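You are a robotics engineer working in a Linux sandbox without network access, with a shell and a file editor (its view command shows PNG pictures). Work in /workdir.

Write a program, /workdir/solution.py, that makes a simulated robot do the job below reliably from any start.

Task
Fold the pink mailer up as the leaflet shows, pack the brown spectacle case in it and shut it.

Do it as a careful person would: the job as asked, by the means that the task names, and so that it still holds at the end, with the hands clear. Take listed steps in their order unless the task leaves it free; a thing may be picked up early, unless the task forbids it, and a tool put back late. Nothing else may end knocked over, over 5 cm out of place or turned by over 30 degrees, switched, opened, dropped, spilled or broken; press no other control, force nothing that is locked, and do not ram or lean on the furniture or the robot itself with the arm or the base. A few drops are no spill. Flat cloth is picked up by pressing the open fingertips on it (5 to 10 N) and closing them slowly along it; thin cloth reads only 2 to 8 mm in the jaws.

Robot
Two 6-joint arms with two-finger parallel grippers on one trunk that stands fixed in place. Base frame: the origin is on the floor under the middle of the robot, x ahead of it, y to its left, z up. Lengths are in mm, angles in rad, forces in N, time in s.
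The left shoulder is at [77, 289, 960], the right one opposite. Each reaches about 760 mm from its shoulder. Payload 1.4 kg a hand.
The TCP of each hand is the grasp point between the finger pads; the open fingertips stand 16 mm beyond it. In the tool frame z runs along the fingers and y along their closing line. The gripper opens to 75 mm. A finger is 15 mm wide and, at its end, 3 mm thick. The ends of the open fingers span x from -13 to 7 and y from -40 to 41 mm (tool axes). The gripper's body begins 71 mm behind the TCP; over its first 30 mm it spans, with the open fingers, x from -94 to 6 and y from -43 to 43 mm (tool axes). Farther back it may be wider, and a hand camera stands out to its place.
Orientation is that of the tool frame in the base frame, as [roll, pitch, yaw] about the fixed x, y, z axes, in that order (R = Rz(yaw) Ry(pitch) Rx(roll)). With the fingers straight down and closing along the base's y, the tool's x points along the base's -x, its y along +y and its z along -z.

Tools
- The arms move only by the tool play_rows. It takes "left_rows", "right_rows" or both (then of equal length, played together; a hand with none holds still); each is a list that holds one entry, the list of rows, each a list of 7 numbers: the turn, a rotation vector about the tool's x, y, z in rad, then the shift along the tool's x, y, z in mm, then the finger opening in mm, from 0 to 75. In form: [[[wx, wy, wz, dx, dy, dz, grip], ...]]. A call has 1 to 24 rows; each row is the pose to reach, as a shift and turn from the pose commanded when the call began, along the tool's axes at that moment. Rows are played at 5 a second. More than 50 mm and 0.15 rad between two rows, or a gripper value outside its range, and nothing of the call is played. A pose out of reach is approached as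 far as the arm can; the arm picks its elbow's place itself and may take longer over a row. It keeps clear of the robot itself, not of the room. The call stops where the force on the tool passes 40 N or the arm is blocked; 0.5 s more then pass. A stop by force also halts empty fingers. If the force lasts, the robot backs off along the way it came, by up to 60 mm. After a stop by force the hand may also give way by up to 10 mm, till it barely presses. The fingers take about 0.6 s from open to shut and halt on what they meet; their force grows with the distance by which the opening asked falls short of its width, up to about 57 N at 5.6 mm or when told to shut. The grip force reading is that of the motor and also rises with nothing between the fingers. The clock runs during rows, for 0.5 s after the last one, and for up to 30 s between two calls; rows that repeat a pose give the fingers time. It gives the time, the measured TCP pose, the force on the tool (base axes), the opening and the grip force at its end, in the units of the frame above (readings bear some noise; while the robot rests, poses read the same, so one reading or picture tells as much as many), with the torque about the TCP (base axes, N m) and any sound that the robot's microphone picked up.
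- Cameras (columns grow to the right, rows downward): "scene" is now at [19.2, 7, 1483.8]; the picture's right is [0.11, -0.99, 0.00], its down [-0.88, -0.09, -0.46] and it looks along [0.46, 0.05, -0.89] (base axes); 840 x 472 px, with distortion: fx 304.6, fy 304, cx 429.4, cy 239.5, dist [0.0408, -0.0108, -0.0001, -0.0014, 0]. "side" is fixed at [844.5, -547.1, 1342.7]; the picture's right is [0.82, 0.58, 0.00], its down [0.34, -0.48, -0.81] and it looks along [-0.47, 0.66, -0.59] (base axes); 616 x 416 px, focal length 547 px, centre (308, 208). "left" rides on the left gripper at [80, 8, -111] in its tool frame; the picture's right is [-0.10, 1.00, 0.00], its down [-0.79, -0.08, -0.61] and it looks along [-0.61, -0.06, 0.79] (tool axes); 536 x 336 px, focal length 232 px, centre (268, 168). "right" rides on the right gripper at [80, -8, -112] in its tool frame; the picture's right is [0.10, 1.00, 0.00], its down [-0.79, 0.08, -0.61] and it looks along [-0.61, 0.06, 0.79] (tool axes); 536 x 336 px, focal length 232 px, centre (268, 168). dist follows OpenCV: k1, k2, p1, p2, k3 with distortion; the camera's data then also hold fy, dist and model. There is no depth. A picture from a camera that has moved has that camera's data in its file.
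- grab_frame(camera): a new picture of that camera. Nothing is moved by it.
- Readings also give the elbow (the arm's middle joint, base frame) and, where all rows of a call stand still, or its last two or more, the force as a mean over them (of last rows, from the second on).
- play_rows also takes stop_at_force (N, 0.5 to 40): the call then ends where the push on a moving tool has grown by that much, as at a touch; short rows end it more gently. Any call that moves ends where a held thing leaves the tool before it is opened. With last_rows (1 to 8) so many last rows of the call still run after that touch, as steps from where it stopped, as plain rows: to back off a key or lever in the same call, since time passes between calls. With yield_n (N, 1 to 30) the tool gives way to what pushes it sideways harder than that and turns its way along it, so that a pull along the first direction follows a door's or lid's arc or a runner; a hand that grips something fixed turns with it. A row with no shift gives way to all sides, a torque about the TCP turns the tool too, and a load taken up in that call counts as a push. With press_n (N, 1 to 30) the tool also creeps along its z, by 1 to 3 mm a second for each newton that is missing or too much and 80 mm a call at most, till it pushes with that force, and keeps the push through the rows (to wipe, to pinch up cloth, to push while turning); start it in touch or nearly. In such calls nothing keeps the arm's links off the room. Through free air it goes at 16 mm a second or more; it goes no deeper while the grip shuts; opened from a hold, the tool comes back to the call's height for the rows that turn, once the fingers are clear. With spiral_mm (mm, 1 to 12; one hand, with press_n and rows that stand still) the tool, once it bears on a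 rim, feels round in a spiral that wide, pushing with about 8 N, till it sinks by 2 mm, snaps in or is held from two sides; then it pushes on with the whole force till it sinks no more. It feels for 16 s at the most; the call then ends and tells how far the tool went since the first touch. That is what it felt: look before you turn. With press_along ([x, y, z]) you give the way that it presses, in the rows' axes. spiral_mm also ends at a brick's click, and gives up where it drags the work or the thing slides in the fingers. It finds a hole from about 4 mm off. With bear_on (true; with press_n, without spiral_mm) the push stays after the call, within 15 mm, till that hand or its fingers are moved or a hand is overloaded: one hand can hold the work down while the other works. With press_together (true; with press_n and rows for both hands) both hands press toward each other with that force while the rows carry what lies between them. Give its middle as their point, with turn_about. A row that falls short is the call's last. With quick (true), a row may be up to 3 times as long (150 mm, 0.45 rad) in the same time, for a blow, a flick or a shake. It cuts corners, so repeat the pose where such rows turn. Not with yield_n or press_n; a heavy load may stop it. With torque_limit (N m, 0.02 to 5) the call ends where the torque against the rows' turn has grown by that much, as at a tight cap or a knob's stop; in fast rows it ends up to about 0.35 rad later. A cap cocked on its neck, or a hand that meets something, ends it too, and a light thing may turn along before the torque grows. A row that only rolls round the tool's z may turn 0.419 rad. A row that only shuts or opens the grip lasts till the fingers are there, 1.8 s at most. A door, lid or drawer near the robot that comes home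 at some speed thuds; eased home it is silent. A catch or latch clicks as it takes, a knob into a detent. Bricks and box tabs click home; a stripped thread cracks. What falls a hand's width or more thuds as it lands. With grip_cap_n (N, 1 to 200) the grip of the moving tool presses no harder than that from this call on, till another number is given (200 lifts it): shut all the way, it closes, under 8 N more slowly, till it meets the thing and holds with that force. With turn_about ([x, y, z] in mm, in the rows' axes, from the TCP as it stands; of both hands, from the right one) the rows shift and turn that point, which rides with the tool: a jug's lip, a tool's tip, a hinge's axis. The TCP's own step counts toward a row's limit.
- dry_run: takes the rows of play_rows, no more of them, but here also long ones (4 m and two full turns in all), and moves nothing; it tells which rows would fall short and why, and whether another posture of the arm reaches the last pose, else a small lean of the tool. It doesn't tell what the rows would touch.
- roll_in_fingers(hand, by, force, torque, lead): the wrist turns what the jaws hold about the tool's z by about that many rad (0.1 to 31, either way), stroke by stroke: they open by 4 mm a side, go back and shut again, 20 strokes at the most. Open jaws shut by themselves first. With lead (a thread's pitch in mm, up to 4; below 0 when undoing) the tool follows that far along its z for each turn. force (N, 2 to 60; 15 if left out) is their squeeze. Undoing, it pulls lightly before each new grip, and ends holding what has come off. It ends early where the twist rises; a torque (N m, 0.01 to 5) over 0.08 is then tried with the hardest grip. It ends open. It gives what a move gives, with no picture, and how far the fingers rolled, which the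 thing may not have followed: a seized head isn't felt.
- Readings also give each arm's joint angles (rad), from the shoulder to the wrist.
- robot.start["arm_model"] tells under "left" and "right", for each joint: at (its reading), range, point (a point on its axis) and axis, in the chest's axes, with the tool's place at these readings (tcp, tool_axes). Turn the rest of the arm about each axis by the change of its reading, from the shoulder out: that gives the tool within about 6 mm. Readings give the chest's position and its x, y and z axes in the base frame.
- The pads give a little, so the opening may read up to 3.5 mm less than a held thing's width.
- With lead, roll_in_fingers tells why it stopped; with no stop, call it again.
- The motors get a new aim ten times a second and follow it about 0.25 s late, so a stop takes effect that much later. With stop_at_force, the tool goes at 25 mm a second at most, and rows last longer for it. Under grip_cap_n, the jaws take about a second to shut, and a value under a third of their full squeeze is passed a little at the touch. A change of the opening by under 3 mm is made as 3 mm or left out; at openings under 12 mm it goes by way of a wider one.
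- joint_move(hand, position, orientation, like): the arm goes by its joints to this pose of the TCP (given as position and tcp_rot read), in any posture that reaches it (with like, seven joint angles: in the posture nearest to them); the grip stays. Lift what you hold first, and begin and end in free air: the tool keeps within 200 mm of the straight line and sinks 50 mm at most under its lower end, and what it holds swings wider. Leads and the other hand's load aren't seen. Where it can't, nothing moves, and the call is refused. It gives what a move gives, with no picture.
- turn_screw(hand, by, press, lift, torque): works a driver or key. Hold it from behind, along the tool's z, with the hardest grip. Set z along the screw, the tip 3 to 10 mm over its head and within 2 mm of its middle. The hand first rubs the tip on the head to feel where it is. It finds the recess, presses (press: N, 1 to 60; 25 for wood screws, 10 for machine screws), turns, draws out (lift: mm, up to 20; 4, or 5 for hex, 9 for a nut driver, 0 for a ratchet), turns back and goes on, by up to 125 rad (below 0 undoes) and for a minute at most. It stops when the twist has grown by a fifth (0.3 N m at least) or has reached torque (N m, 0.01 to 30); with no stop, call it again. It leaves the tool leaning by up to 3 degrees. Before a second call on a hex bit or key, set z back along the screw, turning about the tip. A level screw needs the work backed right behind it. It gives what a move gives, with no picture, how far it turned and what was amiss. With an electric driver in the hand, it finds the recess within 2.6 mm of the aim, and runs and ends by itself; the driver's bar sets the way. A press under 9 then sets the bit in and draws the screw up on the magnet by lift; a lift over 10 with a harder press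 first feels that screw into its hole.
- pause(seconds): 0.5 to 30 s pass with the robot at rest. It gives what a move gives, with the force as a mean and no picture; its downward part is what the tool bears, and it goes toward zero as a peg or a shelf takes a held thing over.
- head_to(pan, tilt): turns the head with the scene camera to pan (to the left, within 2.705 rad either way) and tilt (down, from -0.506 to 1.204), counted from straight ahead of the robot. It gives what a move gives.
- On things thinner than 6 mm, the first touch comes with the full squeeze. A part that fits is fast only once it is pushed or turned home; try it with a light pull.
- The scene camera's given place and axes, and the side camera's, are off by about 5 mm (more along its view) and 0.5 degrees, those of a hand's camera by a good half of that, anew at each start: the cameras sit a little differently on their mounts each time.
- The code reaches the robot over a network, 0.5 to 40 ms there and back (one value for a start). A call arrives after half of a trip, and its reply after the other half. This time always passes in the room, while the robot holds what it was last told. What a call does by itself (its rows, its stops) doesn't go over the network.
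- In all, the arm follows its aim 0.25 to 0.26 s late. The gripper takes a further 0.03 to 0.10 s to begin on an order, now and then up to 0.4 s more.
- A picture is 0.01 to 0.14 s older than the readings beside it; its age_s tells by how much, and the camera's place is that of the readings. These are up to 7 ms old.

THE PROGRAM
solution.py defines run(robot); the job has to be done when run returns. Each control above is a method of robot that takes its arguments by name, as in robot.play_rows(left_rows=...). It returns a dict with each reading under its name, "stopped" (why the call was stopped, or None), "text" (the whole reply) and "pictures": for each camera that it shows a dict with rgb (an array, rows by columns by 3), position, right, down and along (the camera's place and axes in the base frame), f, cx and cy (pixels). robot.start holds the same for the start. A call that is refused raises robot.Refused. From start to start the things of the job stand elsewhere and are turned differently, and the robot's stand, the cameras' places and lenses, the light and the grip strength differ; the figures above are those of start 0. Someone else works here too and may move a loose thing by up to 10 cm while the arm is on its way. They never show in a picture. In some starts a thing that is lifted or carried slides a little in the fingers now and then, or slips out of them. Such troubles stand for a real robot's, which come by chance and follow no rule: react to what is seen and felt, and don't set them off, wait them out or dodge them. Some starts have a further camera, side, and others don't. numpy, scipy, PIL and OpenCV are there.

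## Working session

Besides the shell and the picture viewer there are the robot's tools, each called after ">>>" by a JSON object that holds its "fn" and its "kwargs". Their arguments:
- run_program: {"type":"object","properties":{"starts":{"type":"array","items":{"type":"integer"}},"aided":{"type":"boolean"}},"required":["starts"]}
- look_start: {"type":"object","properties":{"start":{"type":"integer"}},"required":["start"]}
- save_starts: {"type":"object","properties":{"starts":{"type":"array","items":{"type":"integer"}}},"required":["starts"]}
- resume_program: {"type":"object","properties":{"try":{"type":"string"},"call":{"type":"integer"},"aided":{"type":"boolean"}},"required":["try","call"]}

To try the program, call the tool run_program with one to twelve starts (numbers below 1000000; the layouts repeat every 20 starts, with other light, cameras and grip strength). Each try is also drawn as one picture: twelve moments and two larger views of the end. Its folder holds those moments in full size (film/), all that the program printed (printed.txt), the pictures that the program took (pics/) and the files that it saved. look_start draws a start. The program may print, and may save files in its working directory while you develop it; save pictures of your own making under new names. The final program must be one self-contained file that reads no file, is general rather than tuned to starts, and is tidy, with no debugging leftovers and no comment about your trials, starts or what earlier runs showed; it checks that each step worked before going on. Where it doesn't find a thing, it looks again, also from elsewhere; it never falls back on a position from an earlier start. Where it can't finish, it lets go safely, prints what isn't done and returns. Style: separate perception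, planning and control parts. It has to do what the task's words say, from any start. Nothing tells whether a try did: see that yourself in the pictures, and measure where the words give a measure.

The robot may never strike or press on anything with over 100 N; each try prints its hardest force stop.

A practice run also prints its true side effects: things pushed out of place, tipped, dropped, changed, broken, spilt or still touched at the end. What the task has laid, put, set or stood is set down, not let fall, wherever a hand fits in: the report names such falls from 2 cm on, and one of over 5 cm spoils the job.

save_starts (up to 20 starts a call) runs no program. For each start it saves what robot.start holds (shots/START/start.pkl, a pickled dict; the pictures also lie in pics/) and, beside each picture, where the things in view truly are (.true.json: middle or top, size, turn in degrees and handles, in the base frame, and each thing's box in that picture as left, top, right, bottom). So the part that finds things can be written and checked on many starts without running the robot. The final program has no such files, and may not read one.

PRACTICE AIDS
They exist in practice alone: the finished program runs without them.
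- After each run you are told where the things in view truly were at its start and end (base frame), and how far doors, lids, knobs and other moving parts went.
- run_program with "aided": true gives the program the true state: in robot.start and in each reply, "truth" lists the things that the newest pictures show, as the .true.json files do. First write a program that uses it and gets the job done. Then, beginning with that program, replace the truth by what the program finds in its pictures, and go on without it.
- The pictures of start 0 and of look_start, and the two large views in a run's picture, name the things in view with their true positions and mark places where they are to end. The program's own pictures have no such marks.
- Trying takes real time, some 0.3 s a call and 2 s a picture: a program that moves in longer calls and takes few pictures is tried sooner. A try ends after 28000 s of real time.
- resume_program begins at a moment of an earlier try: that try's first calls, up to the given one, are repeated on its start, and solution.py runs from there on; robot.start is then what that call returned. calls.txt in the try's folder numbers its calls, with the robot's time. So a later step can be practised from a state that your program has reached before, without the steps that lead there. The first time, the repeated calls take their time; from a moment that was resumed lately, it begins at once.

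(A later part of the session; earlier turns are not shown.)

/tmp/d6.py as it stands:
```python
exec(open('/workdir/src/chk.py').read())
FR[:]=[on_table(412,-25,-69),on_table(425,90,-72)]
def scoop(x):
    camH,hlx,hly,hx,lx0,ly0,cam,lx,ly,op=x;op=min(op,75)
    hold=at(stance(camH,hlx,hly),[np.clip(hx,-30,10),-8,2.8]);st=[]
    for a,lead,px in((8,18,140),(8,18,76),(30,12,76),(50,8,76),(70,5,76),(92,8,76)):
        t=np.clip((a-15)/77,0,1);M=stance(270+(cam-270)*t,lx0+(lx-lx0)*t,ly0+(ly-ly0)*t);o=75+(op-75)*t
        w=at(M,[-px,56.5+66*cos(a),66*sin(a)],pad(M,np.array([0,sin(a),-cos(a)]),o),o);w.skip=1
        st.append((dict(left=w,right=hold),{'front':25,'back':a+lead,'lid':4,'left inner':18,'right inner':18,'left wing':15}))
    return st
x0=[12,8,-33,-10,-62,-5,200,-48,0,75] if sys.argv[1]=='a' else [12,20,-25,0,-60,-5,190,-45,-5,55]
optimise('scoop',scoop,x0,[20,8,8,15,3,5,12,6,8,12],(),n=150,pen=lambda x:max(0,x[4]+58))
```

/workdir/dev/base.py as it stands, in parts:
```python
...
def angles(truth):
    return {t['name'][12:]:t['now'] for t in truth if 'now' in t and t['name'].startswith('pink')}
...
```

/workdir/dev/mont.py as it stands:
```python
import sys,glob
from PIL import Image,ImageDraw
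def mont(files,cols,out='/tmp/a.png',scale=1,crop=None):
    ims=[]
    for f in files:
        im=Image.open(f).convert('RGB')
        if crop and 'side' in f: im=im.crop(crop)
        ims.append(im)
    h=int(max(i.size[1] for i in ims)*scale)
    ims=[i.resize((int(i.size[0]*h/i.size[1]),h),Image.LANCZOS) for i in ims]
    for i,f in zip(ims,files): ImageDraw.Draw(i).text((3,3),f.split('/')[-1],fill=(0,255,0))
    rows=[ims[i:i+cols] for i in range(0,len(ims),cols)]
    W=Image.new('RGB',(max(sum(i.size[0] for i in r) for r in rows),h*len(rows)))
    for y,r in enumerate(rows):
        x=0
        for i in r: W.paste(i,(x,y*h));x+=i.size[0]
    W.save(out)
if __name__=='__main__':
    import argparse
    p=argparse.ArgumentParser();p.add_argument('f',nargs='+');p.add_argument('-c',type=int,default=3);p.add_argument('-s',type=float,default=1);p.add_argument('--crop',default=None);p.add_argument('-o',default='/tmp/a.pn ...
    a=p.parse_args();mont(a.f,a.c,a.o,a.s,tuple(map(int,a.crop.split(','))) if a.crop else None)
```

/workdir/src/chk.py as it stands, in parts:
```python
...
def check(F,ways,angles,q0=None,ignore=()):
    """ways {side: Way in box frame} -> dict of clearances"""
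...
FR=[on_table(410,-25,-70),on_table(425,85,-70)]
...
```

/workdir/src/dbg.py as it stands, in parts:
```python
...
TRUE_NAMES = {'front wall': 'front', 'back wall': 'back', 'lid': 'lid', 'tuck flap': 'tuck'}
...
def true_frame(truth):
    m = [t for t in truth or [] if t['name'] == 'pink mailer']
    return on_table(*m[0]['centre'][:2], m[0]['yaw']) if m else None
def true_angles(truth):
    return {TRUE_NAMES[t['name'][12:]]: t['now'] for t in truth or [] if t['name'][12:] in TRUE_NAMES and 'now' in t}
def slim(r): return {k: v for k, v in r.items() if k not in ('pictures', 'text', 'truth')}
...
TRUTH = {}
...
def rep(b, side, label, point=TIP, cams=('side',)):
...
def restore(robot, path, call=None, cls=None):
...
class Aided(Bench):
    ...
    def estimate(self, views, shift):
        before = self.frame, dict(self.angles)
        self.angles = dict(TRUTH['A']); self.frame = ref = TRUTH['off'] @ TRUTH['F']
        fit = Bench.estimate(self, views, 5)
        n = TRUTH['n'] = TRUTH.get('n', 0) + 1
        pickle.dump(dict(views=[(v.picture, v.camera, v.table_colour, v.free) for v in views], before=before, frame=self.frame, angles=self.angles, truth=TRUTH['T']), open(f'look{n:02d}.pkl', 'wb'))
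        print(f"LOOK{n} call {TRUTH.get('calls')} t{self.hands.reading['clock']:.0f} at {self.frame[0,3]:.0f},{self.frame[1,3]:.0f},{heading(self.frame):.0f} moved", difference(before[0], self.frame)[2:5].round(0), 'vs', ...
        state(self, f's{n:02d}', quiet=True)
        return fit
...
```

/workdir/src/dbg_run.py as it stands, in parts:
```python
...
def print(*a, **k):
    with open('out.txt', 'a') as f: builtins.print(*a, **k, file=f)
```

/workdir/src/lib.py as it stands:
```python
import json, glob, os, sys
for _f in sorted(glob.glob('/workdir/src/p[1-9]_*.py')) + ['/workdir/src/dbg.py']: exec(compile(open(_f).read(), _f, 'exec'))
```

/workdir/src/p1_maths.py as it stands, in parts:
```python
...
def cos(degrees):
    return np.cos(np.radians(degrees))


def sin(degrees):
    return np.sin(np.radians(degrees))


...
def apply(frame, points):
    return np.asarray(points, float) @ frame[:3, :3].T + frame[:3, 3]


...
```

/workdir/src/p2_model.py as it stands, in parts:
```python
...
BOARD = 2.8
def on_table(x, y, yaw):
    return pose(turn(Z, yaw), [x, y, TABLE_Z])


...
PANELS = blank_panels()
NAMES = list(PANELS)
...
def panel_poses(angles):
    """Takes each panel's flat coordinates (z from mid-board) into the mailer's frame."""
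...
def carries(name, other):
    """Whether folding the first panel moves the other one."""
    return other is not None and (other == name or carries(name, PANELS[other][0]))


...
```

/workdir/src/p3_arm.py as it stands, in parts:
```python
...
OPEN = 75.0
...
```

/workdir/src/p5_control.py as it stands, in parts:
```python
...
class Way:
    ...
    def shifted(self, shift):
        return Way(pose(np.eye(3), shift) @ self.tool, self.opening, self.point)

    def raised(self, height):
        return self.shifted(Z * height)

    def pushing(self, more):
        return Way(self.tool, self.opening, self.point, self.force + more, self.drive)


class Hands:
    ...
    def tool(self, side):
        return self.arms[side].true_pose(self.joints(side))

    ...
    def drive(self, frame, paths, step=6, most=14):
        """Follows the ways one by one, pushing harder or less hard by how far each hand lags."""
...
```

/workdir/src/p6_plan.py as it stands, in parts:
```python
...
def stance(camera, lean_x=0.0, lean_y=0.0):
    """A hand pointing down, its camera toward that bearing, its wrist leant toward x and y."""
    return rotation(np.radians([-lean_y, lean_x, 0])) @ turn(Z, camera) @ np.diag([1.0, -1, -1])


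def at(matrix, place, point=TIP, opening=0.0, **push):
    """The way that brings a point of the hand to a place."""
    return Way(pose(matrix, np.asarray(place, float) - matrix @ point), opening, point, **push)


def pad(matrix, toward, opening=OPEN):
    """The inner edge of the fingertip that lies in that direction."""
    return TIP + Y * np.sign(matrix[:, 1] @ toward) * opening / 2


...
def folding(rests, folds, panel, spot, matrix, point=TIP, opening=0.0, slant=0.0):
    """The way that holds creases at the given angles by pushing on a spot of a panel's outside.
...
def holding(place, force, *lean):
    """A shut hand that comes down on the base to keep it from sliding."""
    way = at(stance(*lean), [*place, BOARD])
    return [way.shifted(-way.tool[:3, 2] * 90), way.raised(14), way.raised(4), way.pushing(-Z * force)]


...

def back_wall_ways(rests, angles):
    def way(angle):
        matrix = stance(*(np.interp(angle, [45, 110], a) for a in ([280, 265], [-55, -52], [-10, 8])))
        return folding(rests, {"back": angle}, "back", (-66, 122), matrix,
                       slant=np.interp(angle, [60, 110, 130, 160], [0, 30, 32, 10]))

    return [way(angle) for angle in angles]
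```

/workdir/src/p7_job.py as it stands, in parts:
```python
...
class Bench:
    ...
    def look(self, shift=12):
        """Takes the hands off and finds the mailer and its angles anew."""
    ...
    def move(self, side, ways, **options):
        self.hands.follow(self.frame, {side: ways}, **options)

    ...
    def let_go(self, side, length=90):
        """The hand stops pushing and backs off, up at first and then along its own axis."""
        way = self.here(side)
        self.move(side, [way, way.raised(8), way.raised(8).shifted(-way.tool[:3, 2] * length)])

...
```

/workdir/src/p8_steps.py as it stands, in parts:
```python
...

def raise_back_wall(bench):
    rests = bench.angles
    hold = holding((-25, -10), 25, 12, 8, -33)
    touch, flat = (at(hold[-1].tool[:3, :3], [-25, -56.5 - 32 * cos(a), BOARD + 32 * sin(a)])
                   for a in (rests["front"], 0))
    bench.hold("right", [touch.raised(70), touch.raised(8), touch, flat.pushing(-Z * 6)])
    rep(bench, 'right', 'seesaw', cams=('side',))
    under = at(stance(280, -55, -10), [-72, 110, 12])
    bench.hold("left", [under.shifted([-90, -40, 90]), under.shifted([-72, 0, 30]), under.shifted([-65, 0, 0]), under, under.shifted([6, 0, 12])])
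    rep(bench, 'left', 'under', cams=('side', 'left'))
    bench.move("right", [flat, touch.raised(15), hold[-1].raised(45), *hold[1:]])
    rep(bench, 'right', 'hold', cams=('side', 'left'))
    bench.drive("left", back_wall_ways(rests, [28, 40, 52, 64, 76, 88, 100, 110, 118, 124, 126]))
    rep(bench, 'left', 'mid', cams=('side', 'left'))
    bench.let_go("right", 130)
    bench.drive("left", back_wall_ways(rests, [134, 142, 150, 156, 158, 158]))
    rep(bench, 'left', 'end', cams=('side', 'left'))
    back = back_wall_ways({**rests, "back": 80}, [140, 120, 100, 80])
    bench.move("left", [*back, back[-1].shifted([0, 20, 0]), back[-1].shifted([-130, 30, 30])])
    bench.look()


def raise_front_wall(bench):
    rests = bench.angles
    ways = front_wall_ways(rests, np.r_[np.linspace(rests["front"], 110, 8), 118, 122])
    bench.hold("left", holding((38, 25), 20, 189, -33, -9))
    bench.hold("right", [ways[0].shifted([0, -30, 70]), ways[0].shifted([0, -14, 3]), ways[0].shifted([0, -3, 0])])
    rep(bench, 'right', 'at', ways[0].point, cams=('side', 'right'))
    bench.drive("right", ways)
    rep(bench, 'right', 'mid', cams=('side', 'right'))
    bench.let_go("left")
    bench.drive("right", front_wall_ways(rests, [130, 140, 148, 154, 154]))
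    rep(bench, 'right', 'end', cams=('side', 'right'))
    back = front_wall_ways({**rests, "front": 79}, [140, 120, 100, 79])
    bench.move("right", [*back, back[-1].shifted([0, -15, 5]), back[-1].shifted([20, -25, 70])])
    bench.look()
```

```bash
cd /workdir/src; python3 - <<'E'
s=open('/tmp/d6.py').read();s=s[:s.index("x0=[")]
exec(s)
for x in ([12,8,-33,-10,-62,-5,200,-48,0,75],[12,8,-33,-10,-62,-10,200,-55,-8,75],[12,8,-33,-10,-62,-10,215,-60,-8,75],[12,8,-33,-10,-62,-10,185,-52,-5,60]):
    print(x);q=None
    for w,a in scoop(x):
        o,q=check(FR[0],w,a,q);print('  ',a['back'],' '.join(f'{k}={v:.0f}' for k,v in o.items() if v<22))
E
```

```text
[12, 8, -33, -10, -62, -5, 200, -48, 0, 75]
   26 lleaf=1 ltab=12
   26 ltab=12 l:left wing=-4
   42 l:left wing=-10
   58 l:tuck=-0 l:left wing=-15
   75 l:lid=4 l:tuck=-13 l:left wing=-18
   100 l:lid=2 l:tuck=-16 l:left wing=-13 arms=0
[12, 8, -33, -10, -62, -10, 200, -55, -8, 75]
   26 lleaf=6 ltab=11
   26 ltab=11 l:left wing=0
   42 l:left wing=-6
   58 l:left wing=-11
   75 l:tuck=-1 l:left wing=-15
   100 l:lid=6 l:tuck=-10 l:left wing=-15 arms=-4
[12, 8, -33, -10, -62, -10, 215, -60, -8, 75]
   26 lleaf=6 ltab=11
   26 ltab=11 l:left wing=0
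   42 l:left wing=-5
   58 l:left wing=-9
   75 l:tuck=6 l:left wing=-12
   100 l:lid=5 l:tuck=-8 l:left wing=-12 arms=7
[12, 8, -33, -10, -62, -10, 185, -52, -5, 60]
   26 lleaf=6 ltab=11
   26 ltab=11 l:left wing=0
   42 l:left wing=-6
   58 l:tuck=8 l:left wing=-12
   75 l:tuck=-4 l:left wing=-16
   100 l:lid=4 l:tuck=-12 l:left wing=-15 arms=4
```

```bash
cd /workdir/src; cat > /tmp/d6.py <<'E'
exec(open('/workdir/src/chk.py').read())
FR[:]=[on_table(412,-25,-69),on_table(425,90,-72)]
def scoop(x):
    cam,lx,ly,cam2,lx2,ly2,r,px,top=x
    hold=at(stance(12,8,-33),[-10,-8,2.8]);st=[]
    for a,lead,p in((8,18,140),(8,18,px),(30,12,px),(50,6,px),(top,4,px)):
        t=np.clip((a-15)/(top-15),0,1);M=stance(cam+(cam2-cam)*t,lx+(lx2-lx)*t,ly+(ly2-ly)*t)
        w=at(M,[-p,56.5+r*cos(a),r*sin(a)],pad(M,np.array([0,sin(a),-cos(a)]),75),75);w.skip=1
        st.append((dict(left=w,right=hold),{'front':25,'back':a+lead,'lid':4,'left inner':18,'right inner':18,'left wing':15}))
    return st
for x in ([270,-62,-10,250,-65,-20,66,80,75],[270,-62,-10,235,-65,-20,66,80,75],[270,-62,-10,250,-70,-30,66,80,75],[270,-62,-10,230,-70,-10,66,80,85],[270,-62,-10,240,-70,-25,76,82,85],[270,-62,-10,225,-65,-25,76,82,85]):
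    print(x);q=None
    for w,a in scoop(x)[2:]:
        o,q=check(FR[0],w,a,q);print('  ',a['back'],' '.join(f'{k}={v:.0f}' for k,v in o.items() if v<22))
E
python3 /tmp/d6.py
```

```text
[270, -62, -10, 250, -65, -20, 66, 80, 75]
   42 l:left wing=1
   56 l:left wing=1
   79 l:lid=6 l:tuck=4 l:left wing=-3
[270, -62, -10, 235, -65, -20, 66, 80, 75]
   42 l:left wing=1
   56 l:left wing=1
   79 l:left wing=-3
[270, -62, -10, 250, -70, -30, 66, 80, 75]
   42 l:left wing=4
   56 l:left wing=7
   79 llim=8 l:left wing=6
[270, -62, -10, 230, -70, -10, 66, 80, 85]
   42 l:left wing=0
   56 l:left wing=-0
   89 l:lid=7 l:tuck=5 l:left wing=-2
[270, -62, -10, 240, -70, -25, 76, 82, 85]
   42 l:left wing=5
   56 l:left wing=7
   89 llim=16 l:left wing=4
[270, -62, -10, 225, -65, -25, 76, 82, 85]
   42 l:left wing=4
   56 l:left wing=5
   89 l:left wing=1 arms=11
```

```bash
cd /workdir/src; python3 - <<'E'
s=open('p6_plan.py').read()
a=s.index("def back_wall_ways")
s=s[:a]+'''def blend(angle, span, first, last):
    """The stance that lies between two others as the angle does within its span."""
    return stance(*(np.interp(angle, span, pair) for pair in zip(first, last)))


def scoop_ways(rests, angles):
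    """Open jaws reach over the lid's left rim, and the lower one takes it up."""
    def way(angle):
        matrix = blend(angle, [15, 88], (270, -62, -10), (235, -69, -20))
        return folding(rests, {"back": angle}, "back", (-82, 128), matrix, pad(matrix, -Z), OPEN)

    return [way(angle) for angle in angles]


def back_wall_ways(rests, angles):
    def way(angle):
        matrix = blend(angle, [45, 110], (278, -55, -6), (265, -52, 8))
        return folding(rests, {"back": angle}, "back", (-66, 120), matrix,
                       slant=np.interp(angle, [60, 110, 130, 160], [0, 30, 32, 10]))

    return [way(angle) for angle in angles]
'''
open('p6_plan.py','w').write(s)
s=open('p8_steps.py').read()
a=s.index("def raise_back_wall");b=s.index("def raise_front_wall")
s=s[:a]+'''def scoop_back_wall(bench):
    """A press on the lifted front wall tips the lid off the table, so that a finger gets under."""
    rests = bench.angles
    hold = holding((-10, -8), 18, 12, 8, -33)
    touch, flat = (at(hold[-1].tool[:3, :3], [-25, -56.5 - 32 * cos(a), BOARD + 32 * sin(a)])
                   for a in (rests["front"], 0))
    bench.hold("right", [touch.raised(70), touch.raised(8), touch, flat.pushing(-Z * 6)])
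    rep(bench, 'right', 'seesaw', cams=('side',))
    under = scoop_ways(rests, [8])[0].shifted([4, -4, 0])
    bench.hold("left", [under.shifted([-90, -40, 90]), under.shifted([-72, -5, 25]), under.shifted([-62, 0, 0]), under])
    rep(bench, 'left', 'under', under.point, cams=('side',))
    bench.move("right", [flat, touch.raised(15), hold[-1].raised(45), *hold[1:]])
    rep(bench, 'right', 'hold', cams=('side',))
    bench.drive("left", scoop_ways(rests, [20, 32, 44, 56, 68, 78, 86, 88]))
    rep(bench, 'left', 'end', under.point, cams=('side',))
    back = scoop_ways({**rests, "back": 43}, [70, 55, 43])
    clear = back[-1].shifted([0, 10, -10])
    bench.move("left", [*back, clear, clear.shifted([-85, -10, 25]), clear.shifted([-100, -40, 80])])
    bench.let_go("right")
    bench.look()


def raise_back_wall(bench):
    rests = bench.angles
    rest = rests["back"]
    bench.hold("right", holding((-25, -15), 20, 12, 8, -33))
    ways = back_wall_ways(rests, [*np.linspace(rest, 110, 7), 118, 124, 126])
    behind = ways[0].shifted(np.array([0, sin(rest), -cos(rest)]) * np.interp(rest, [45, 80], [32, 18]) + Z * 4)
    bench.hold("left", [behind.shifted([-100, -40, 80]), behind.shifted([-80, -5, 15]), behind])
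    rep(bench, 'left', 'behind', cams=('side',))
    bench.drive("left", ways)
    rep(bench, 'left', 'mid', cams=('side',))
    bench.let_go("right", 130)
    bench.drive("left", back_wall_ways(rests, [134, 142, 150, 156, 158, 158]))
    rep(bench, 'left', 'end', cams=('side',))
    back = back_wall_ways({**rests, "back": 80}, [140, 120, 100, 80])
    bench.move("left", [*back, back[-1].shifted([0, 20, 0]), back[-1].shifted([-110, 10, 40])])
    bench.look()


'''+s[b:]
open('p8_steps.py','w').write(s)
E
cat > x_b.py <<'E'
def run(robot):
    b = restore(robot, '/workdir/runs/026_start0/s06.pkl', 191)
    try:
        TRUTH['verbose'] = 1
        scoop_back_wall(b)
        if b.angles.get('back', 0) > 30: raise_back_wall(b)
        if b.angles.get('back', 0) > 60: raise_front_wall(b)
    except Trouble as e: print('TROUBLE', e)
E
./mk x_b.py
```

```text
(no output)
```

>>> {"fn": "resume_program", "kwargs": {"try": "026_start0", "call": 191, "aided": true}}

```text
start 0: the program ran to its end; ended at 403 s after 54 calls; force stops 0; side effects: none; picture: runs/030_start0/film.png
truly, at the start (base frame, mm): pink mailer middle [401.0, 27.0, 741.0], turned -80.0 degrees; brown spectacle case middle [606.0, -123.0, 756.0], turned -175.0 degrees; pink mailer inside top [405.0, 28.0, 743.0], turned -80.0 degrees; pink mailer left front ear middle [301.0, 131.0, 741.0], turned to -0.0 degrees (shut 90.0, open 0.0); pink mailer left outer wall middle [380.0, 149.0, 741.0], turned to -0.0 degrees (shut 90.0, open 0.0); pink mailer front wall middle [321.0, 13.0, 741.0], turned to 0.0 degrees (shut 90.0, open 0.0); pink mailer left wall top middle [375.0, 178.0, 741.0], turned to 0.0 degrees (shut 90.0, open 0.0); pink mailer left inner wall middle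 [370.0, 206.0, 741.0], turned to 0.0 degrees (shut 90.0, open 0.0); pink mailer right front ear middle [342.0, -105.0, 741.0], turned to -0.0 degrees (shut 90.0, open 0.0); pink mailer left back ear middle [460.0, 159.0, 741.0], turned to 0.0 degrees (shut 90.0, open 0.0); pink mailer right wall top middle [428.0, -123.0, 741.0], turned to 0.0 degrees (shut 90.0, open 0.0); pink mailer right outer wall middle [423.0, -95.0, 741.0], turned to -0.0 degrees (shut 90.0, open 0.0); pink mailer back wall middle [482.0, 41.0, 741.0], turned to -0.0 degrees (shut 90.0, open 0.0); pink mailer right inner wall middle [433.0, -151.0, 741.0], turned to 0.0 degrees (shut 90.0, open 0.0); pink mailer left lid wing middle [544.0, 159.0, 741.0], turned to 0.0 degrees (shut 90.0, open 0.0); pink mailer right back ear middle [501.0, -77.0, 741.0], turned to 0.0 degrees (shut 90.0, open 0.0)
truly, at the end (base frame, mm): pink mailer middle [408.0, -18.0, 741.0], turned -74.0 degrees; brown spectacle case middle [620.0, -301.0, 756.0], turned 173.0 degrees; pink mailer inside top [412.0, -17.0, 743.0], turned -74.0 degrees; pink mailer right front ear middle [364.0, -155.0, 748.0], turned to 0.0 degrees (shut 90.0, open 0.0); pink mailer left lid wing middle [515.0, 121.0, 808.0], turned to -0.1 degrees (shut 90.0, open 0.0); pink mailer right inner wall middle [457.0, -191.0, 751.0], turned to 20.4 degrees (shut 90.0, open 0.0); pink mailer right wall top middle [449.0, -165.0, 742.0], turned to -0.2 degrees (shut 90.0, open 0.0); pink mailer right outer wall middle [442.0, -137.0, 742.0], turned to 0.7 degrees (shut 90.0, open 0.0); pink mailer left back ear middle [449.0, 117.0, 757.0], turned to 0.0 degrees (shut 90.0, open 0.0); pink mailer left inner wall middle [360.0, 155.0,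 749.0], turned to 16.8 degrees (shut 90.0, open 0.0); pink mailer left wall top middle [367.0, 129.0, 742.0], turned to -0.5 degrees (shut 90.0, open 0.0); pink mailer right back ear middle [513.0, -113.0, 757.0], turned to 0.1 degrees (shut 90.0, open 0.0); pink mailer left outer wall middle [375.0, 101.0, 742.0], turned to 0.4 degrees (shut 90.0, open 0.0); pink mailer right lid wing middle [572.0, -82.0, 808.0], turned to 0.0 degrees (shut 90.0, open 0.0); pink mailer lid middle [542.0, 20.0, 807.0], turned to -0.0 degrees (shut 90.0, open 0.0); pink mailer tuck flap middle [600.0, 36.0, 855.0], turned to -0.0 degrees (shut 90.0, open 0.0)
truly, parts that move: pink mailer left front ear turns from 90 (shut) to 0 (open) degrees: -0 at the start, -0 to -0 on the way, 0 at the end; pink mailer left outer wall turns from 90 (shut) to 0 (open) degrees: -0 at the start, -0 to 0.4 on the way, 0.4 at the end; pink mailer front wall turns from 90 (shut) to 0 (open) degrees: 0 at the start, 0 to 20.7 on the way, 15.9 at the end; pink mailer left wall top turns from 90 (shut) to 0 (open) degrees: 0 at the start, -0.5 to 0 on the way, -0.5 at the end; pink mailer left inner wall turns from 90 (shut) to 0 (open) degrees: 0 at the start, 0 to 16.8 on the way, 16.8 at the end; pink mailer right front ear turns from 90 (shut) to 0 (open) degrees: -0 at the start, -0 to -0 on the way, 0 at the end; pink mailer left back ear turns from 90 (shut) to 0 (open) degrees: 0 at the start, 0 to 0 on the way, 0 at the end; pink mailer right wall top turns from 90 (shut) to 0 (open) degrees: 0 at the start, -0.2 to 0 on the way, -0.2 at the end
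```

```bash
cd /workdir; cat runs/030_start0/out.txt; python3 dev/mont.py $(ls runs/030_start0/pics/*_side.png | head -12) -c 4 -s 1 --crop 130,30,560,400
```

```text
seesaw  r t324 tip [-24. -94.   2.] err [ 1. -6. -1.] rot 1 f [ 1. -2. 10.] w0/44N box [ 1. -0. -2.] LI=17 RI=20 front=13
under   l t331 tip [-78. 124.  10.] err [ 0.  0. -0.] rot 0 f [-1. -1.  2.] w75/0N box [ 1. -0. -2.] LI=17 RI=20 front=13
hold    r t336 tip [ -8. -13.  -1.] err [ 2. -5. -4.] rot 1 f [ 1. -3. 20.] w0/44N box [-0.  1.  4.] LI=17 RI=20 LW=13 front=16 back=13 lid=2
  l [-86. 118.  13.] err [ -4.  -6. -11.] F2+2 box [-0.  1.  4.] LW=14 back=17 lid=3
  l [-86. 109.  30.] err [-4. -9. -8.] F3+2 box [-0.  1.  4.] LW=11 back=34
  l [-85.  97.  43.] err [ -3. -12.  -7.] F4+2 box [-0.  1.  4.] LW=7 back=52
  l [-85.  82.  51.] err [ -3. -16.  -9.] F5-0 box [-0.  1.  4.] LW=5 back=69
  l [-85.  68.  55.] err [ -3. -17. -12.] F6-2 box [-0.  1.  4.] LW=0 back=85
  l [-86.  62.  56.] err [ -4. -11. -15.] F6-4 box [-0.  1.  4.] back=91
  l [-89.  57.  58.] err [ -7.  -6. -15.] F7-5 box [-0.  1.  4.] LW=2 back=95
  l [-91.  57.  59.] err [ -9.  -3. -14.] F7-6 box [-0.  1.  4.] 
end     l t344 tip [-91.  57.  59.] err [ -9.  -3. -14.] rot 3 f [ 0.  4. -4.] w75/0N box [-0.  1.  4.] LI=17 RI=20 LW=2 front=16 back=94 lid=2
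LOOK7 call 215 t358 at 417,-7,-71 moved [-0.  1.  2.] vs [ 0. -1. -1.] 0.62 LI=17 RI=20 front=16 back=94
behind  l t374 tip [-69.  72.  70.] err [-3.  2. -0.] rot 0 f [-2. -1.  1.] w0/42N box [-0.  1.  1.] LI=17 RI=20 front=16 back=39
  l [-67.  53.  63.] err [-1. -0. -2.] F0+0 box [-0.  1.  1.] 
  l [-67.  45.  63.] err [-1. -5. -1.] F0-1 box [-0.  1.  1.] 
  l [-68.  44.  63.] err [-2. -3. -2.] F1-1 box [-0.  1.  1.] 
  l [-67.  41.  62.] err [-1. -3. -2.] F1-2 box [-0.  1.  1.] 
  l [-67.  39.  61.] err [-1. -2. -2.] F2-2 box [-0.  1.  1.] 
  l [-67.  36.  60.] err [-1. -3. -2.] F3-3 box [-0.  1.  1.] 
  l [-67.  34.  60.] err [-1. -2. -1.] F3-4 box [-0. -0.  1.] 
  l [-67.  23.  54.] err [-1. -5. -4.] F5-5 box [-0. -0.  1.] 
  l [-66.  21.  54.] err [-0. -1. -1.] F6-5 box [-0. -0.  1.] 
  l [-66.  19.  53.] err [-0. -1. -1.] F6-6 box [-0. -0.  1.] 
mid     l t383 tip [-66.  19.  53.] err [-0. -1. -1.] rot 0 f [ 0.  0. -0.] w0/42N box [-0. -0.  1.] LI=17 RI=20 front=16 back=38
  l [-85.  -9.  15.] err [-19. -22. -33.] F8-9 box [-0. -0.  2.] 
  l [-69.   2.  31.] err [ -3.  -6. -11.] F9-10 box [-0. -0.  2.] 
  l [-69.   1.  29.] err [-3. -1. -5.] F10-10 box [-0. -0.  2.] 
  l [-67.  -3.  27.] err [-1. -3. -2.] F11-11 box [-0. -0.  2.] 
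  l [-68.  -4.  25.] err [-2. -2. -2.] F11-11 box [-0. -0.  2.] 
  l [-67.  -4.  25.] err [-1. -2. -2.] F11-11 box [-0. -0.  2.] 
end     l t393 tip [-67.  -4.  25.] err [-1. -2. -2.] rot 0 f [-1. -0.  1.] w0/42N box [-0. -0.  2.] LI=17 RI=20 front=16 back=38
LOOK8 call 245 t403 at 419,-6,-73 moved [-2. -1.  3.] vs [-1.  0. -1.] 0.93 LI=17 RI=20 front=16 back=38
```

View /tmp/a.png

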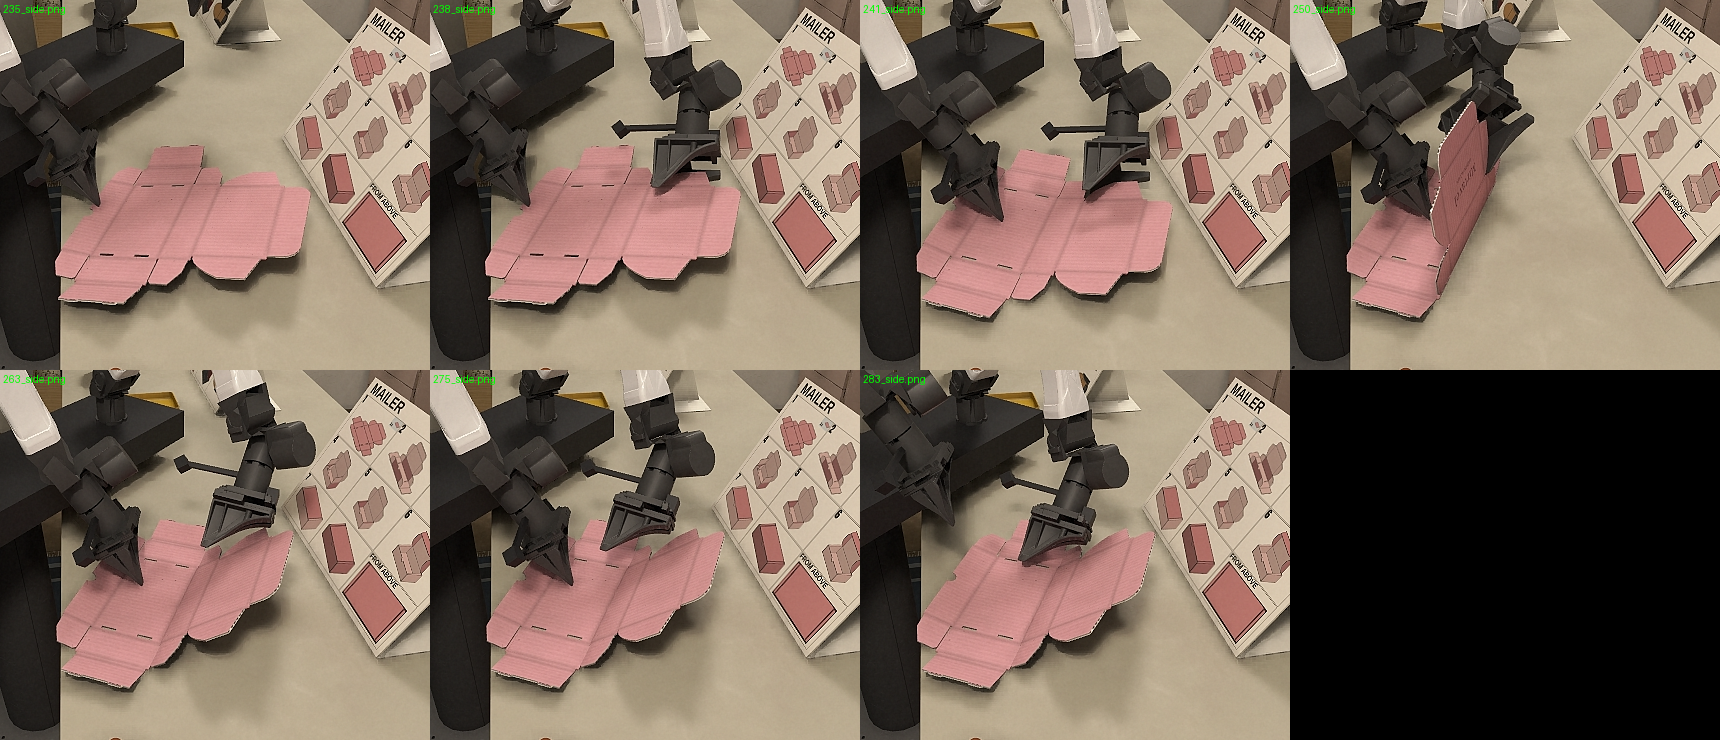

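```bash
cd /workdir; ls runs/030_start0/pics/*.png | tail -3; python3 - <<'E'
import cv2,glob,numpy as np
f=sorted(glob.glob('/workdir/runs/030_start0/pics/*.png'))[-3:]
I=[cv2.imread(x) for x in f];I[2]=I[2][100:436,200:736]
cv2.imwrite('/tmp/a.png',np.vstack([np.hstack([cv2.resize(i,None,fx=1.8,fy=1.8,interpolation=cv2.INTER_CUBIC) for i in p]) for p in (I[:2],[I[2],I[2]*0])]))
E
```

```text
runs/030_start0/pics/287_left.png
runs/030_start0/pics/288_right.png
runs/030_start0/pics/289_scene.png
```

View /tmp/a.png

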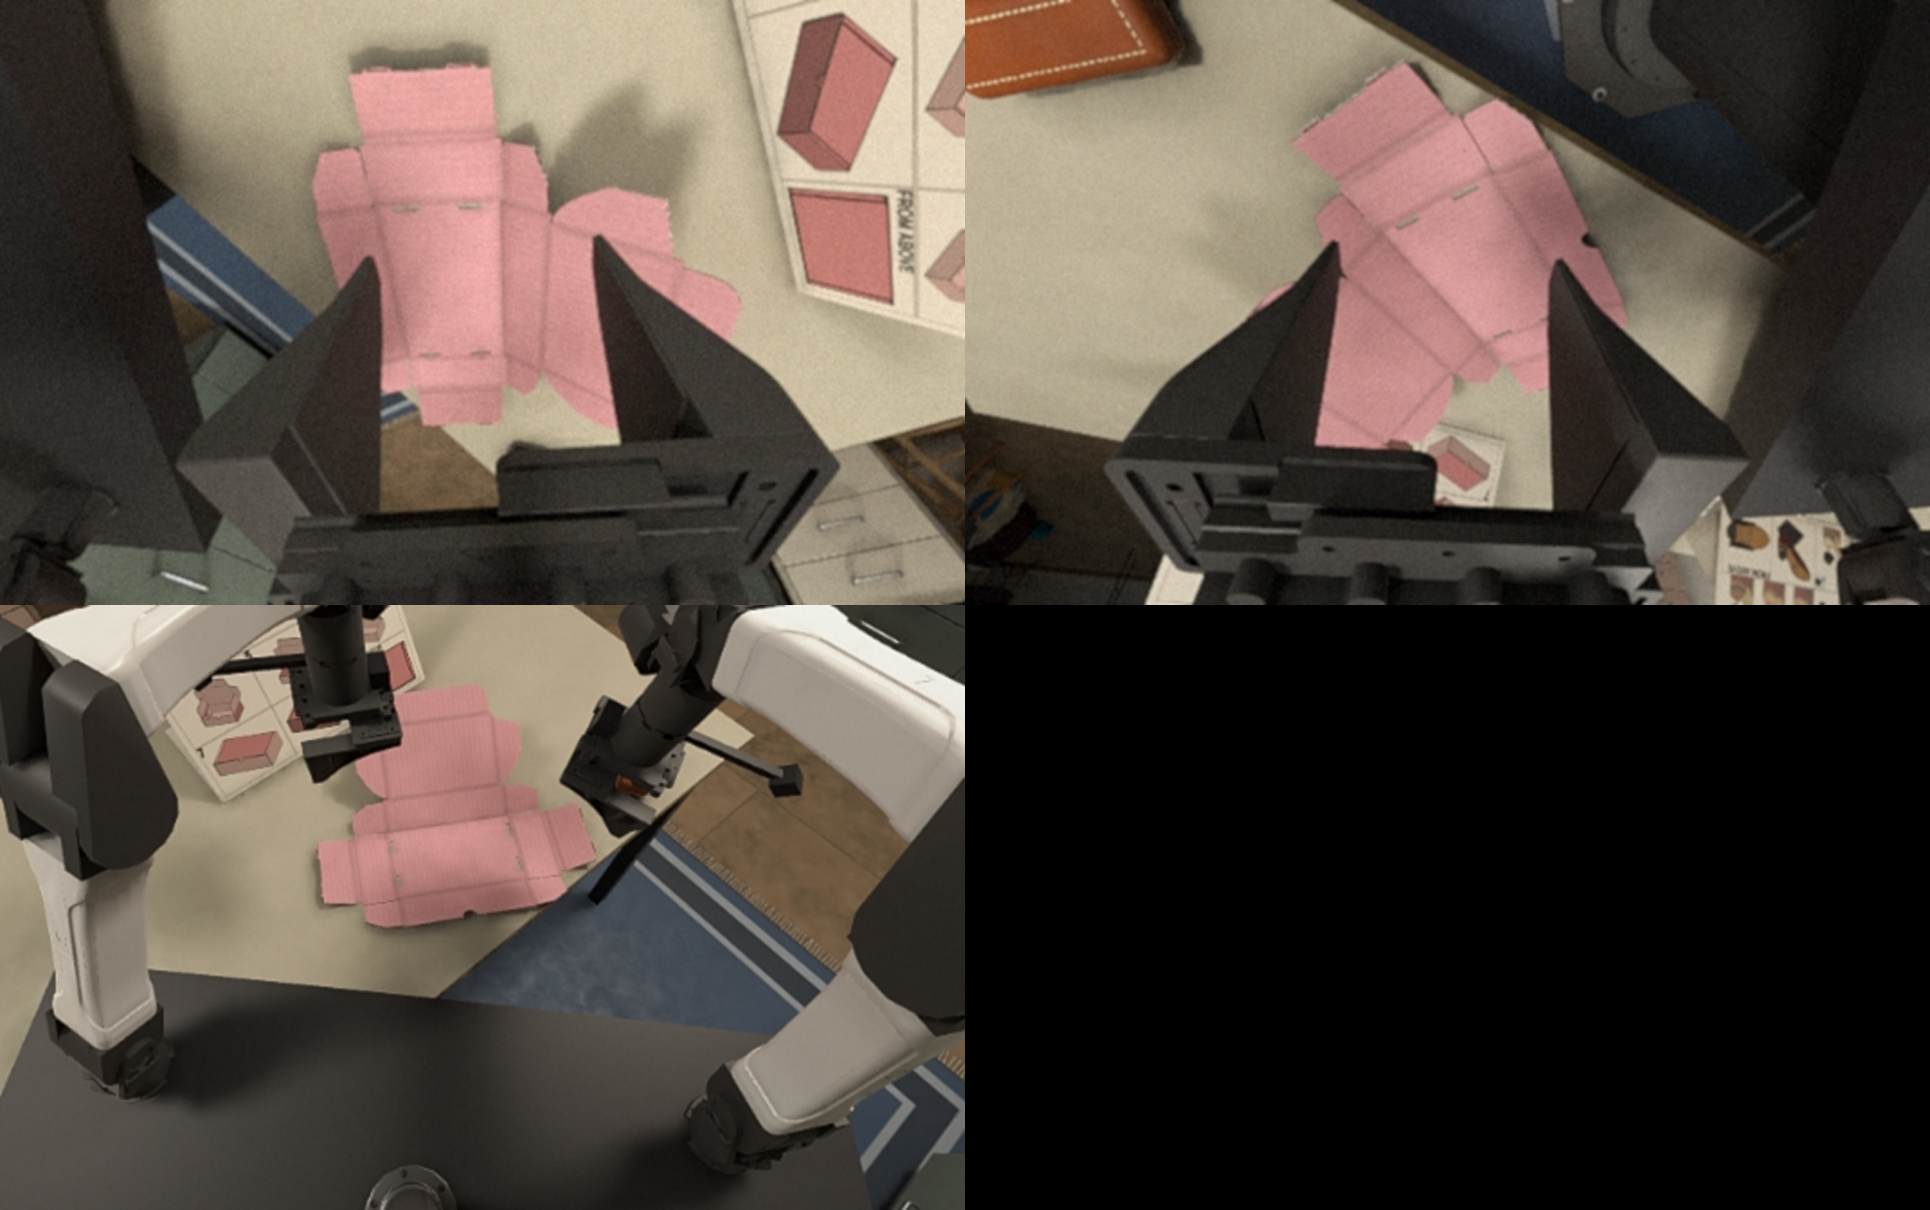

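```bash
cd /workdir/src; python3 - <<'E'
s=open('dbg.py').read()
s=s.replace("def true_angles(truth):\n    return {TRUE_NAMES[t['name'][12:]]: t['now'] for t in truth or [] if t['name'][12:] in TRUE_NAMES and 'now' in t}",
'''MID = {n: np.r_[(np.min(p[3], 0) + np.max(p[3], 0)) / 2, 0] for n, p in PANELS.items()}
def true_angles(truth):
    seen = {TRUE_NAMES[t['name'][12:]]: t for t in truth or [] if t['name'][12:] in TRUE_NAMES and 'now' in t}
    A = {k: t['now'] for k, t in seen.items()}; F = true_frame(truth)
    stale = [n for n in NAMES[1:] if n not in A and any(carries(n, k) for k in seen)]
    if stale and F is not None:
        old = TRUTH.get('A', {})
        def res(x):
            P = panel_poses({**A, **dict(zip(stale, x))})
            return np.r_[np.concatenate([apply(F @ P[NAMES.index(k)], MID[k]) - t['centre'] for k, t in seen.items()]), .02 * (x - [old.get(n, 0) for n in stale])]
        A.update(zip(stale, least_squares(res, [old.get(n, 0) + .1 for n in stale]).x))
    return A''')
s=s.replace("        before = self.frame, dict(self.angles)\n","""        before = self.frame, dict(self.angles)
        if 'side' in self.robot.start['pictures'] or TRUTH.get('side', 1):
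            try: TRUTH['A'].update(true_angles(self.robot.grab_frame(camera='side')['truth']))
            except self.robot.Refused: TRUTH['side'] = 0; TRUTH['calls'] -= 1
""")
open('dbg.py','w').write(s)
E
cat > x_b.py <<'E'
def run(robot):
    b = restore(robot, '/workdir/runs/030_start0/s08.pkl')
    try:
        TRUTH['verbose'] = 1
        if b.angles.get('back', 0) > 30: raise_back_wall(b)
        if b.angles.get('back', 0) > 60: raise_front_wall(b)
    except Trouble as e: print('TROUBLE', e)
E
./mk x_b.py; tail -1 ../runs/030_start0/calls.txt
```

```text
245 402.7 s grab_frame
```

>>> {"fn": "resume_program", "kwargs": {"try": "030_start0", "call": 245, "aided": true}}

```text
start 0: the program ran to its end; ended at 490 s after 64 calls; force stops 0; side effects: none; picture: runs/031_start0/film.png
truly, at the start (base frame, mm): pink mailer middle [401.0, 27.0, 741.0], turned -80.0 degrees; brown spectacle case middle [606.0, -123.0, 756.0], turned -175.0 degrees; pink mailer inside top [405.0, 28.0, 743.0], turned -80.0 degrees; pink mailer left front ear middle [301.0, 131.0, 741.0], turned to -0.0 degrees (shut 90.0, open 0.0); pink mailer left outer wall middle [380.0, 149.0, 741.0], turned to -0.0 degrees (shut 90.0, open 0.0); pink mailer front wall middle [321.0, 13.0, 741.0], turned to 0.0 degrees (shut 90.0, open 0.0); pink mailer left wall top middle [375.0, 178.0, 741.0], turned to 0.0 degrees (shut 90.0, open 0.0); pink mailer left inner wall middle [370.0, 206.0, 741.0], turned to 0.0 degrees (shut 90.0, open 0.0); pink mailer right front ear middle [342.0, -105.0, 741.0], turned to -0.0 degrees (shut 90.0, open 0.0); pink mailer left back ear middle [460.0, 159.0, 741.0], turned to 0.0 degrees (shut 90.0, open 0.0); pink mailer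 right wall top middle [428.0, -123.0, 741.0], turned to 0.0 degrees (shut 90.0, open 0.0); pink mailer right outer wall middle [423.0, -95.0, 741.0], turned to -0.0 degrees (shut 90.0, open 0.0); pink mailer back wall middle [482.0, 41.0, 741.0], turned to -0.0 degrees (shut 90.0, open 0.0); pink mailer right inner wall middle [433.0, -151.0, 741.0], turned to 0.0 degrees (shut 90.0, open 0.0); pink mailer left lid wing middle [544.0, 159.0, 741.0], turned to 0.0 degrees (shut 90.0, open 0.0); pink mailer right back ear middle [501.0, -77.0, 741.0], turned to 0.0 degrees (shut 90.0, open 0.0)
truly, at the end (base frame, mm): pink mailer middle [387.0, -30.0, 742.0], turned -69.0 degrees; brown spectacle case middle [620.0, -301.0, 756.0], turned 173.0 degrees; pink mailer inside top [391.0, -29.0, 743.0], turned -69.0 degrees; pink mailer left lid wing middle [428.0, 98.0, 846.0], turned to -9.5 degrees (shut 90.0, open 0.0); pink mailer tuck flap middle [478.0, 4.0, 920.0], turned to -1.4 degrees (shut 90.0, open 0.0); pink mailer right front ear middle [357.0, -169.0, 754.0], turned to -1.5 degrees (shut 90.0, open 0.0); pink mailer right lid wing middle [499.0, -101.0, 846.0], turned to 0.0 degrees (shut 90.0, open 0.0); pink mailer right inner wall middle [450.0, -198.0, 750.0], turned to 20.4 degrees (shut 90.0, open 0.0); pink mailer lid middle [462.0, -2.0, 845.0], turned to -0.5 degrees (shut 90.0, open 0.0); pink mailer left back ear middle [403.0, 104.0, 765.0], turned to -1.0 degrees (shut 90.0, open 0.0); pink mailer right wall top middle [441.0, -173.0, 742.0], turned to -0.2 degrees (shut 90.0, open 0.0); pink mailer right outer wall middle [430.0, -146.0, 742.0], turned to 0.0 degrees (shut 90.0, open 0.0); pink mailer left inner wall middle [324.0, 139.0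, 749.0], turned to 16.9 degrees (shut 90.0, open 0.0); pink mailer right back ear middle [487.0, -120.0, 765.0], turned to -1.0 degrees (shut 90.0, open 0.0); pink mailer left wall top middle [333.0, 113.0, 742.0], turned to -0.5 degrees (shut 90.0, open 0.0); pink mailer left outer wall middle [343.0, 86.0, 742.0], turned to 0.1 degrees (shut 90.0, open 0.0)
truly, parts that move: pink mailer left front ear turns from 90 (shut) to 0 (open) degrees: -0 at the start, -0 to -0 on the way, 0 at the end; pink mailer left outer wall turns from 90 (shut) to 0 (open) degrees: -0 at the start, -0 to 0.4 on the way, 0.1 at the end; pink mailer front wall turns from 90 (shut) to 0 (open) degrees: 0 at the start, 0 to 95.2 on the way, 32.9 at the end; pink mailer left wall top turns from 90 (shut) to 0 (open) degrees: 0 at the start, -0.5 to 0 on the way, -0.5 at the end; pink mailer left inner wall turns from 90 (shut) to 0 (open) degrees: 0 at the start, 0 to 16.9 on the way, 16.9 at the end; pink mailer right front ear turns from 90 (shut) to 0 (open) degrees: -0 at the start, -2.3 to -0 on the way, -1.5 at the end; pink mailer left back ear turns from 90 (shut) to 0 (open) degrees: 0 at the start, -9.1 to 7.6 on the way, -1 at the end; pink mailer right wall top turns from 90 (shut) to 0 (open) degrees: 0 at the start, -0.2 to 0 on the way, -0.2 at the end
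```

```bash
cd /workdir; cat runs/031_start0/out.txt; python3 dev/mont.py $(ls runs/031_start0/pics/*_side.png | head -12) -c 4 -s 1 --crop 130,30,560,400
```

```text
behind  l t418 tip [-81. 132.  10.] err [-15.   5.  -9.] rot 2 f [-6. -1.  1.] w0/40N box [-3.  3.  2.] LI=17 RI=20 front=16 back=40
  l [-79. 107.  25.] err [-13.   0. -15.] F0+3 box [-3.  3.  2.] LW=2 back=59
  l [-78.  86.  34.] err [-12. -12. -16.] F2+3 box [-3.  3.  2.] LBE=2 LW=6 back=71
  l [-79.  73.  37.] err [-13. -15. -20.] F4+2 box [-3.  3.  3.] LBE=8 LW=-2 back=84 lid=-4
  l [-80.  64.  39.] err [-14. -11. -23.] F6-0 box [-3.  3.  3.] LBE=1 LW=-19 back=94
  l [-80.  57.  37.] err [-14.  -5. -28.] F8-3 box [-3.  3.  2.] LW=-29 back=103 lid=-3
  l [-74.  38.  45.] err [ -8. -11. -19.] F9-7 box [-3.  3.  2.] LW=-10 back=123 lid=-0
  l [-73.  37.  49.] err [ -7.   1. -13.] F11-9 box [-3.  3.  2.] 
  l [-67.  36.  56.] err [-1.  9. -3.] F12-9 box [-3.  3.  2.] back=120
  l [-68.  30.  51.] err [-2.  8. -4.] F12-9 box [-3.  3.  2.] back=127
  l [-68.  28.  49.] err [-2.  7. -4.] F13-9 box [-3.  3.  2.] back=130
mid     l t430 tip [-68.  28.  49.] err [-2.  7. -4.] rot 2 f [-1.  4.  1.] w0/40N box [-3.  3.  2.] LI=17 RI=20 LW=-10 front=16 back=130
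  l [-74.  -1.  35.] err [ -8. -14. -13.] F13-4 box [  2.   4. -21.] LBE=-1 back=136 lid=-5
  l [-73.  -2.  34.] err [ -7. -10.  -7.] F13-6 box [  2.   5. -21.] LBE=-4 back=138 lid=-6
  l [-71.  -3.  35.] err [-5. -5.  0.] F13-7 box [  3.   6. -22.] LBE=-5
  l [-70.  -5.  33.] err [-4. -4.  5.] F13-6 box [  3.   8. -21.] LBE=-6 back=139 lid=-8
  l [-70.  -6.  32.] err [-4. -4.  6.] F14-5 box [  3.   8. -21.] LBE=-8 back=140 lid=-9
  l [-70.  -6.  32.] err [-4. -4.  5.] F14-4 box [  3.   8. -21.] LBE=-9
end     l t439 tip [-70.  -6.  32.] err [-4. -4.  5.] rot 3 f [-4.  2. 12.] w0/40N box [  3.   8. -21.] LI=17 RI=20 LBE=-9 LW=-10 front=16 back=141 lid=-10 tuck=-2
LOOK9 call 276 t449 at 394,-20,-66 moved [  7.   6. -29.] vs [ 0. -1. -1.] 0.87 LI=17 RI=20 LW=-10 front=16 back=80
at      r t464 tip [  71. -109.   13.] err [-1.  0. -2.] rot 1 f [-1. -0.  1.] w20/0N box [-0.  1.  1.] LI=17 RI=20 LW=-10 front=16 back=80
  r [  70. -107.   13.] err [-2. -0. -2.] F2+0 box [-0.  1.  1.] front=18
  r [ 71. -96.  30.] err [-1.  6.  4.] F3-1 box [-0.  1.  1.] front=40
  r [ 72. -91.  37.] err [-0.  4.  2.] F5-2 box [-0.  1.  1.] front=49
  r [ 71. -84.  44.] err [-1.  2.  0.] F7-2 box [-0.  1.  1.] front=59
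  r [ 71. -50.  53.] err [-1. 21. 14.] F10-7 box [-0.  1.  1.] front=95
  r [ 76. -34.  63.] err [ 4. 28. 22.] F12-12 box [-0.  1.  1.] front=44
  r [ 72. -49.  45.] err [0. 4. 3.] F14-13 box [-0.  1.  1.] 
  r [ 75. -38.  43.] err [3. 6. 4.] F15-14 box [-0.  1.  1.] 
  r [ 75. -35.  38.] err [3. 4. 0.] F17-14 box [-0.  1.  1.] 
  r [ 74. -34.  35.] err [ 2.  2. -2.] F18-15 box [-0.  1.  1.] 
mid     r t473 tip [ 75. -27.  42.] err [ 2.  2. -2.] rot 1 f [ 1. -1.  1.] w20/0N box [-0.  1.  1.] LI=17 RI=20 LW=-10 front=44 back=79
  r [ 83. -57.   1.] err [ 11. -25. -33.] F20-5 box [ 1.  1. -1.] RFE=-2 front=32
  r [ 81. -50.   1.] err [  9. -23. -28.] F20-10 box [ 1. -2.  6.] 
  r [ 79. -41.   2.] err [  7. -18. -22.] F20-14 box [ 1. -3. 12.] 
  r [ 78. -33.   2.] err [  6. -13. -18.] F21-17 box [ 2. -5. 14.] 
  r [ 76. -26.   8.] err [  4.  -6. -12.] F21-20 box [ 2. -5. 14.] front=33
end     r t482 tip [ 77. -19.  15.] err [  4.  -5. -13.] rot 3 f [ 1.  0. -1.] w20/0N box [ 2. -5. 14.] LI=17 RI=20 RFE=-2 LW=-10 front=33 back=78
LOOK10 call 309 t490 at 399,-18,-68 moved [-2.  0.  6.] vs [-1. -0. -0.] 0.86 LI=17 RI=20 LW=-10 front=32 back=78
```

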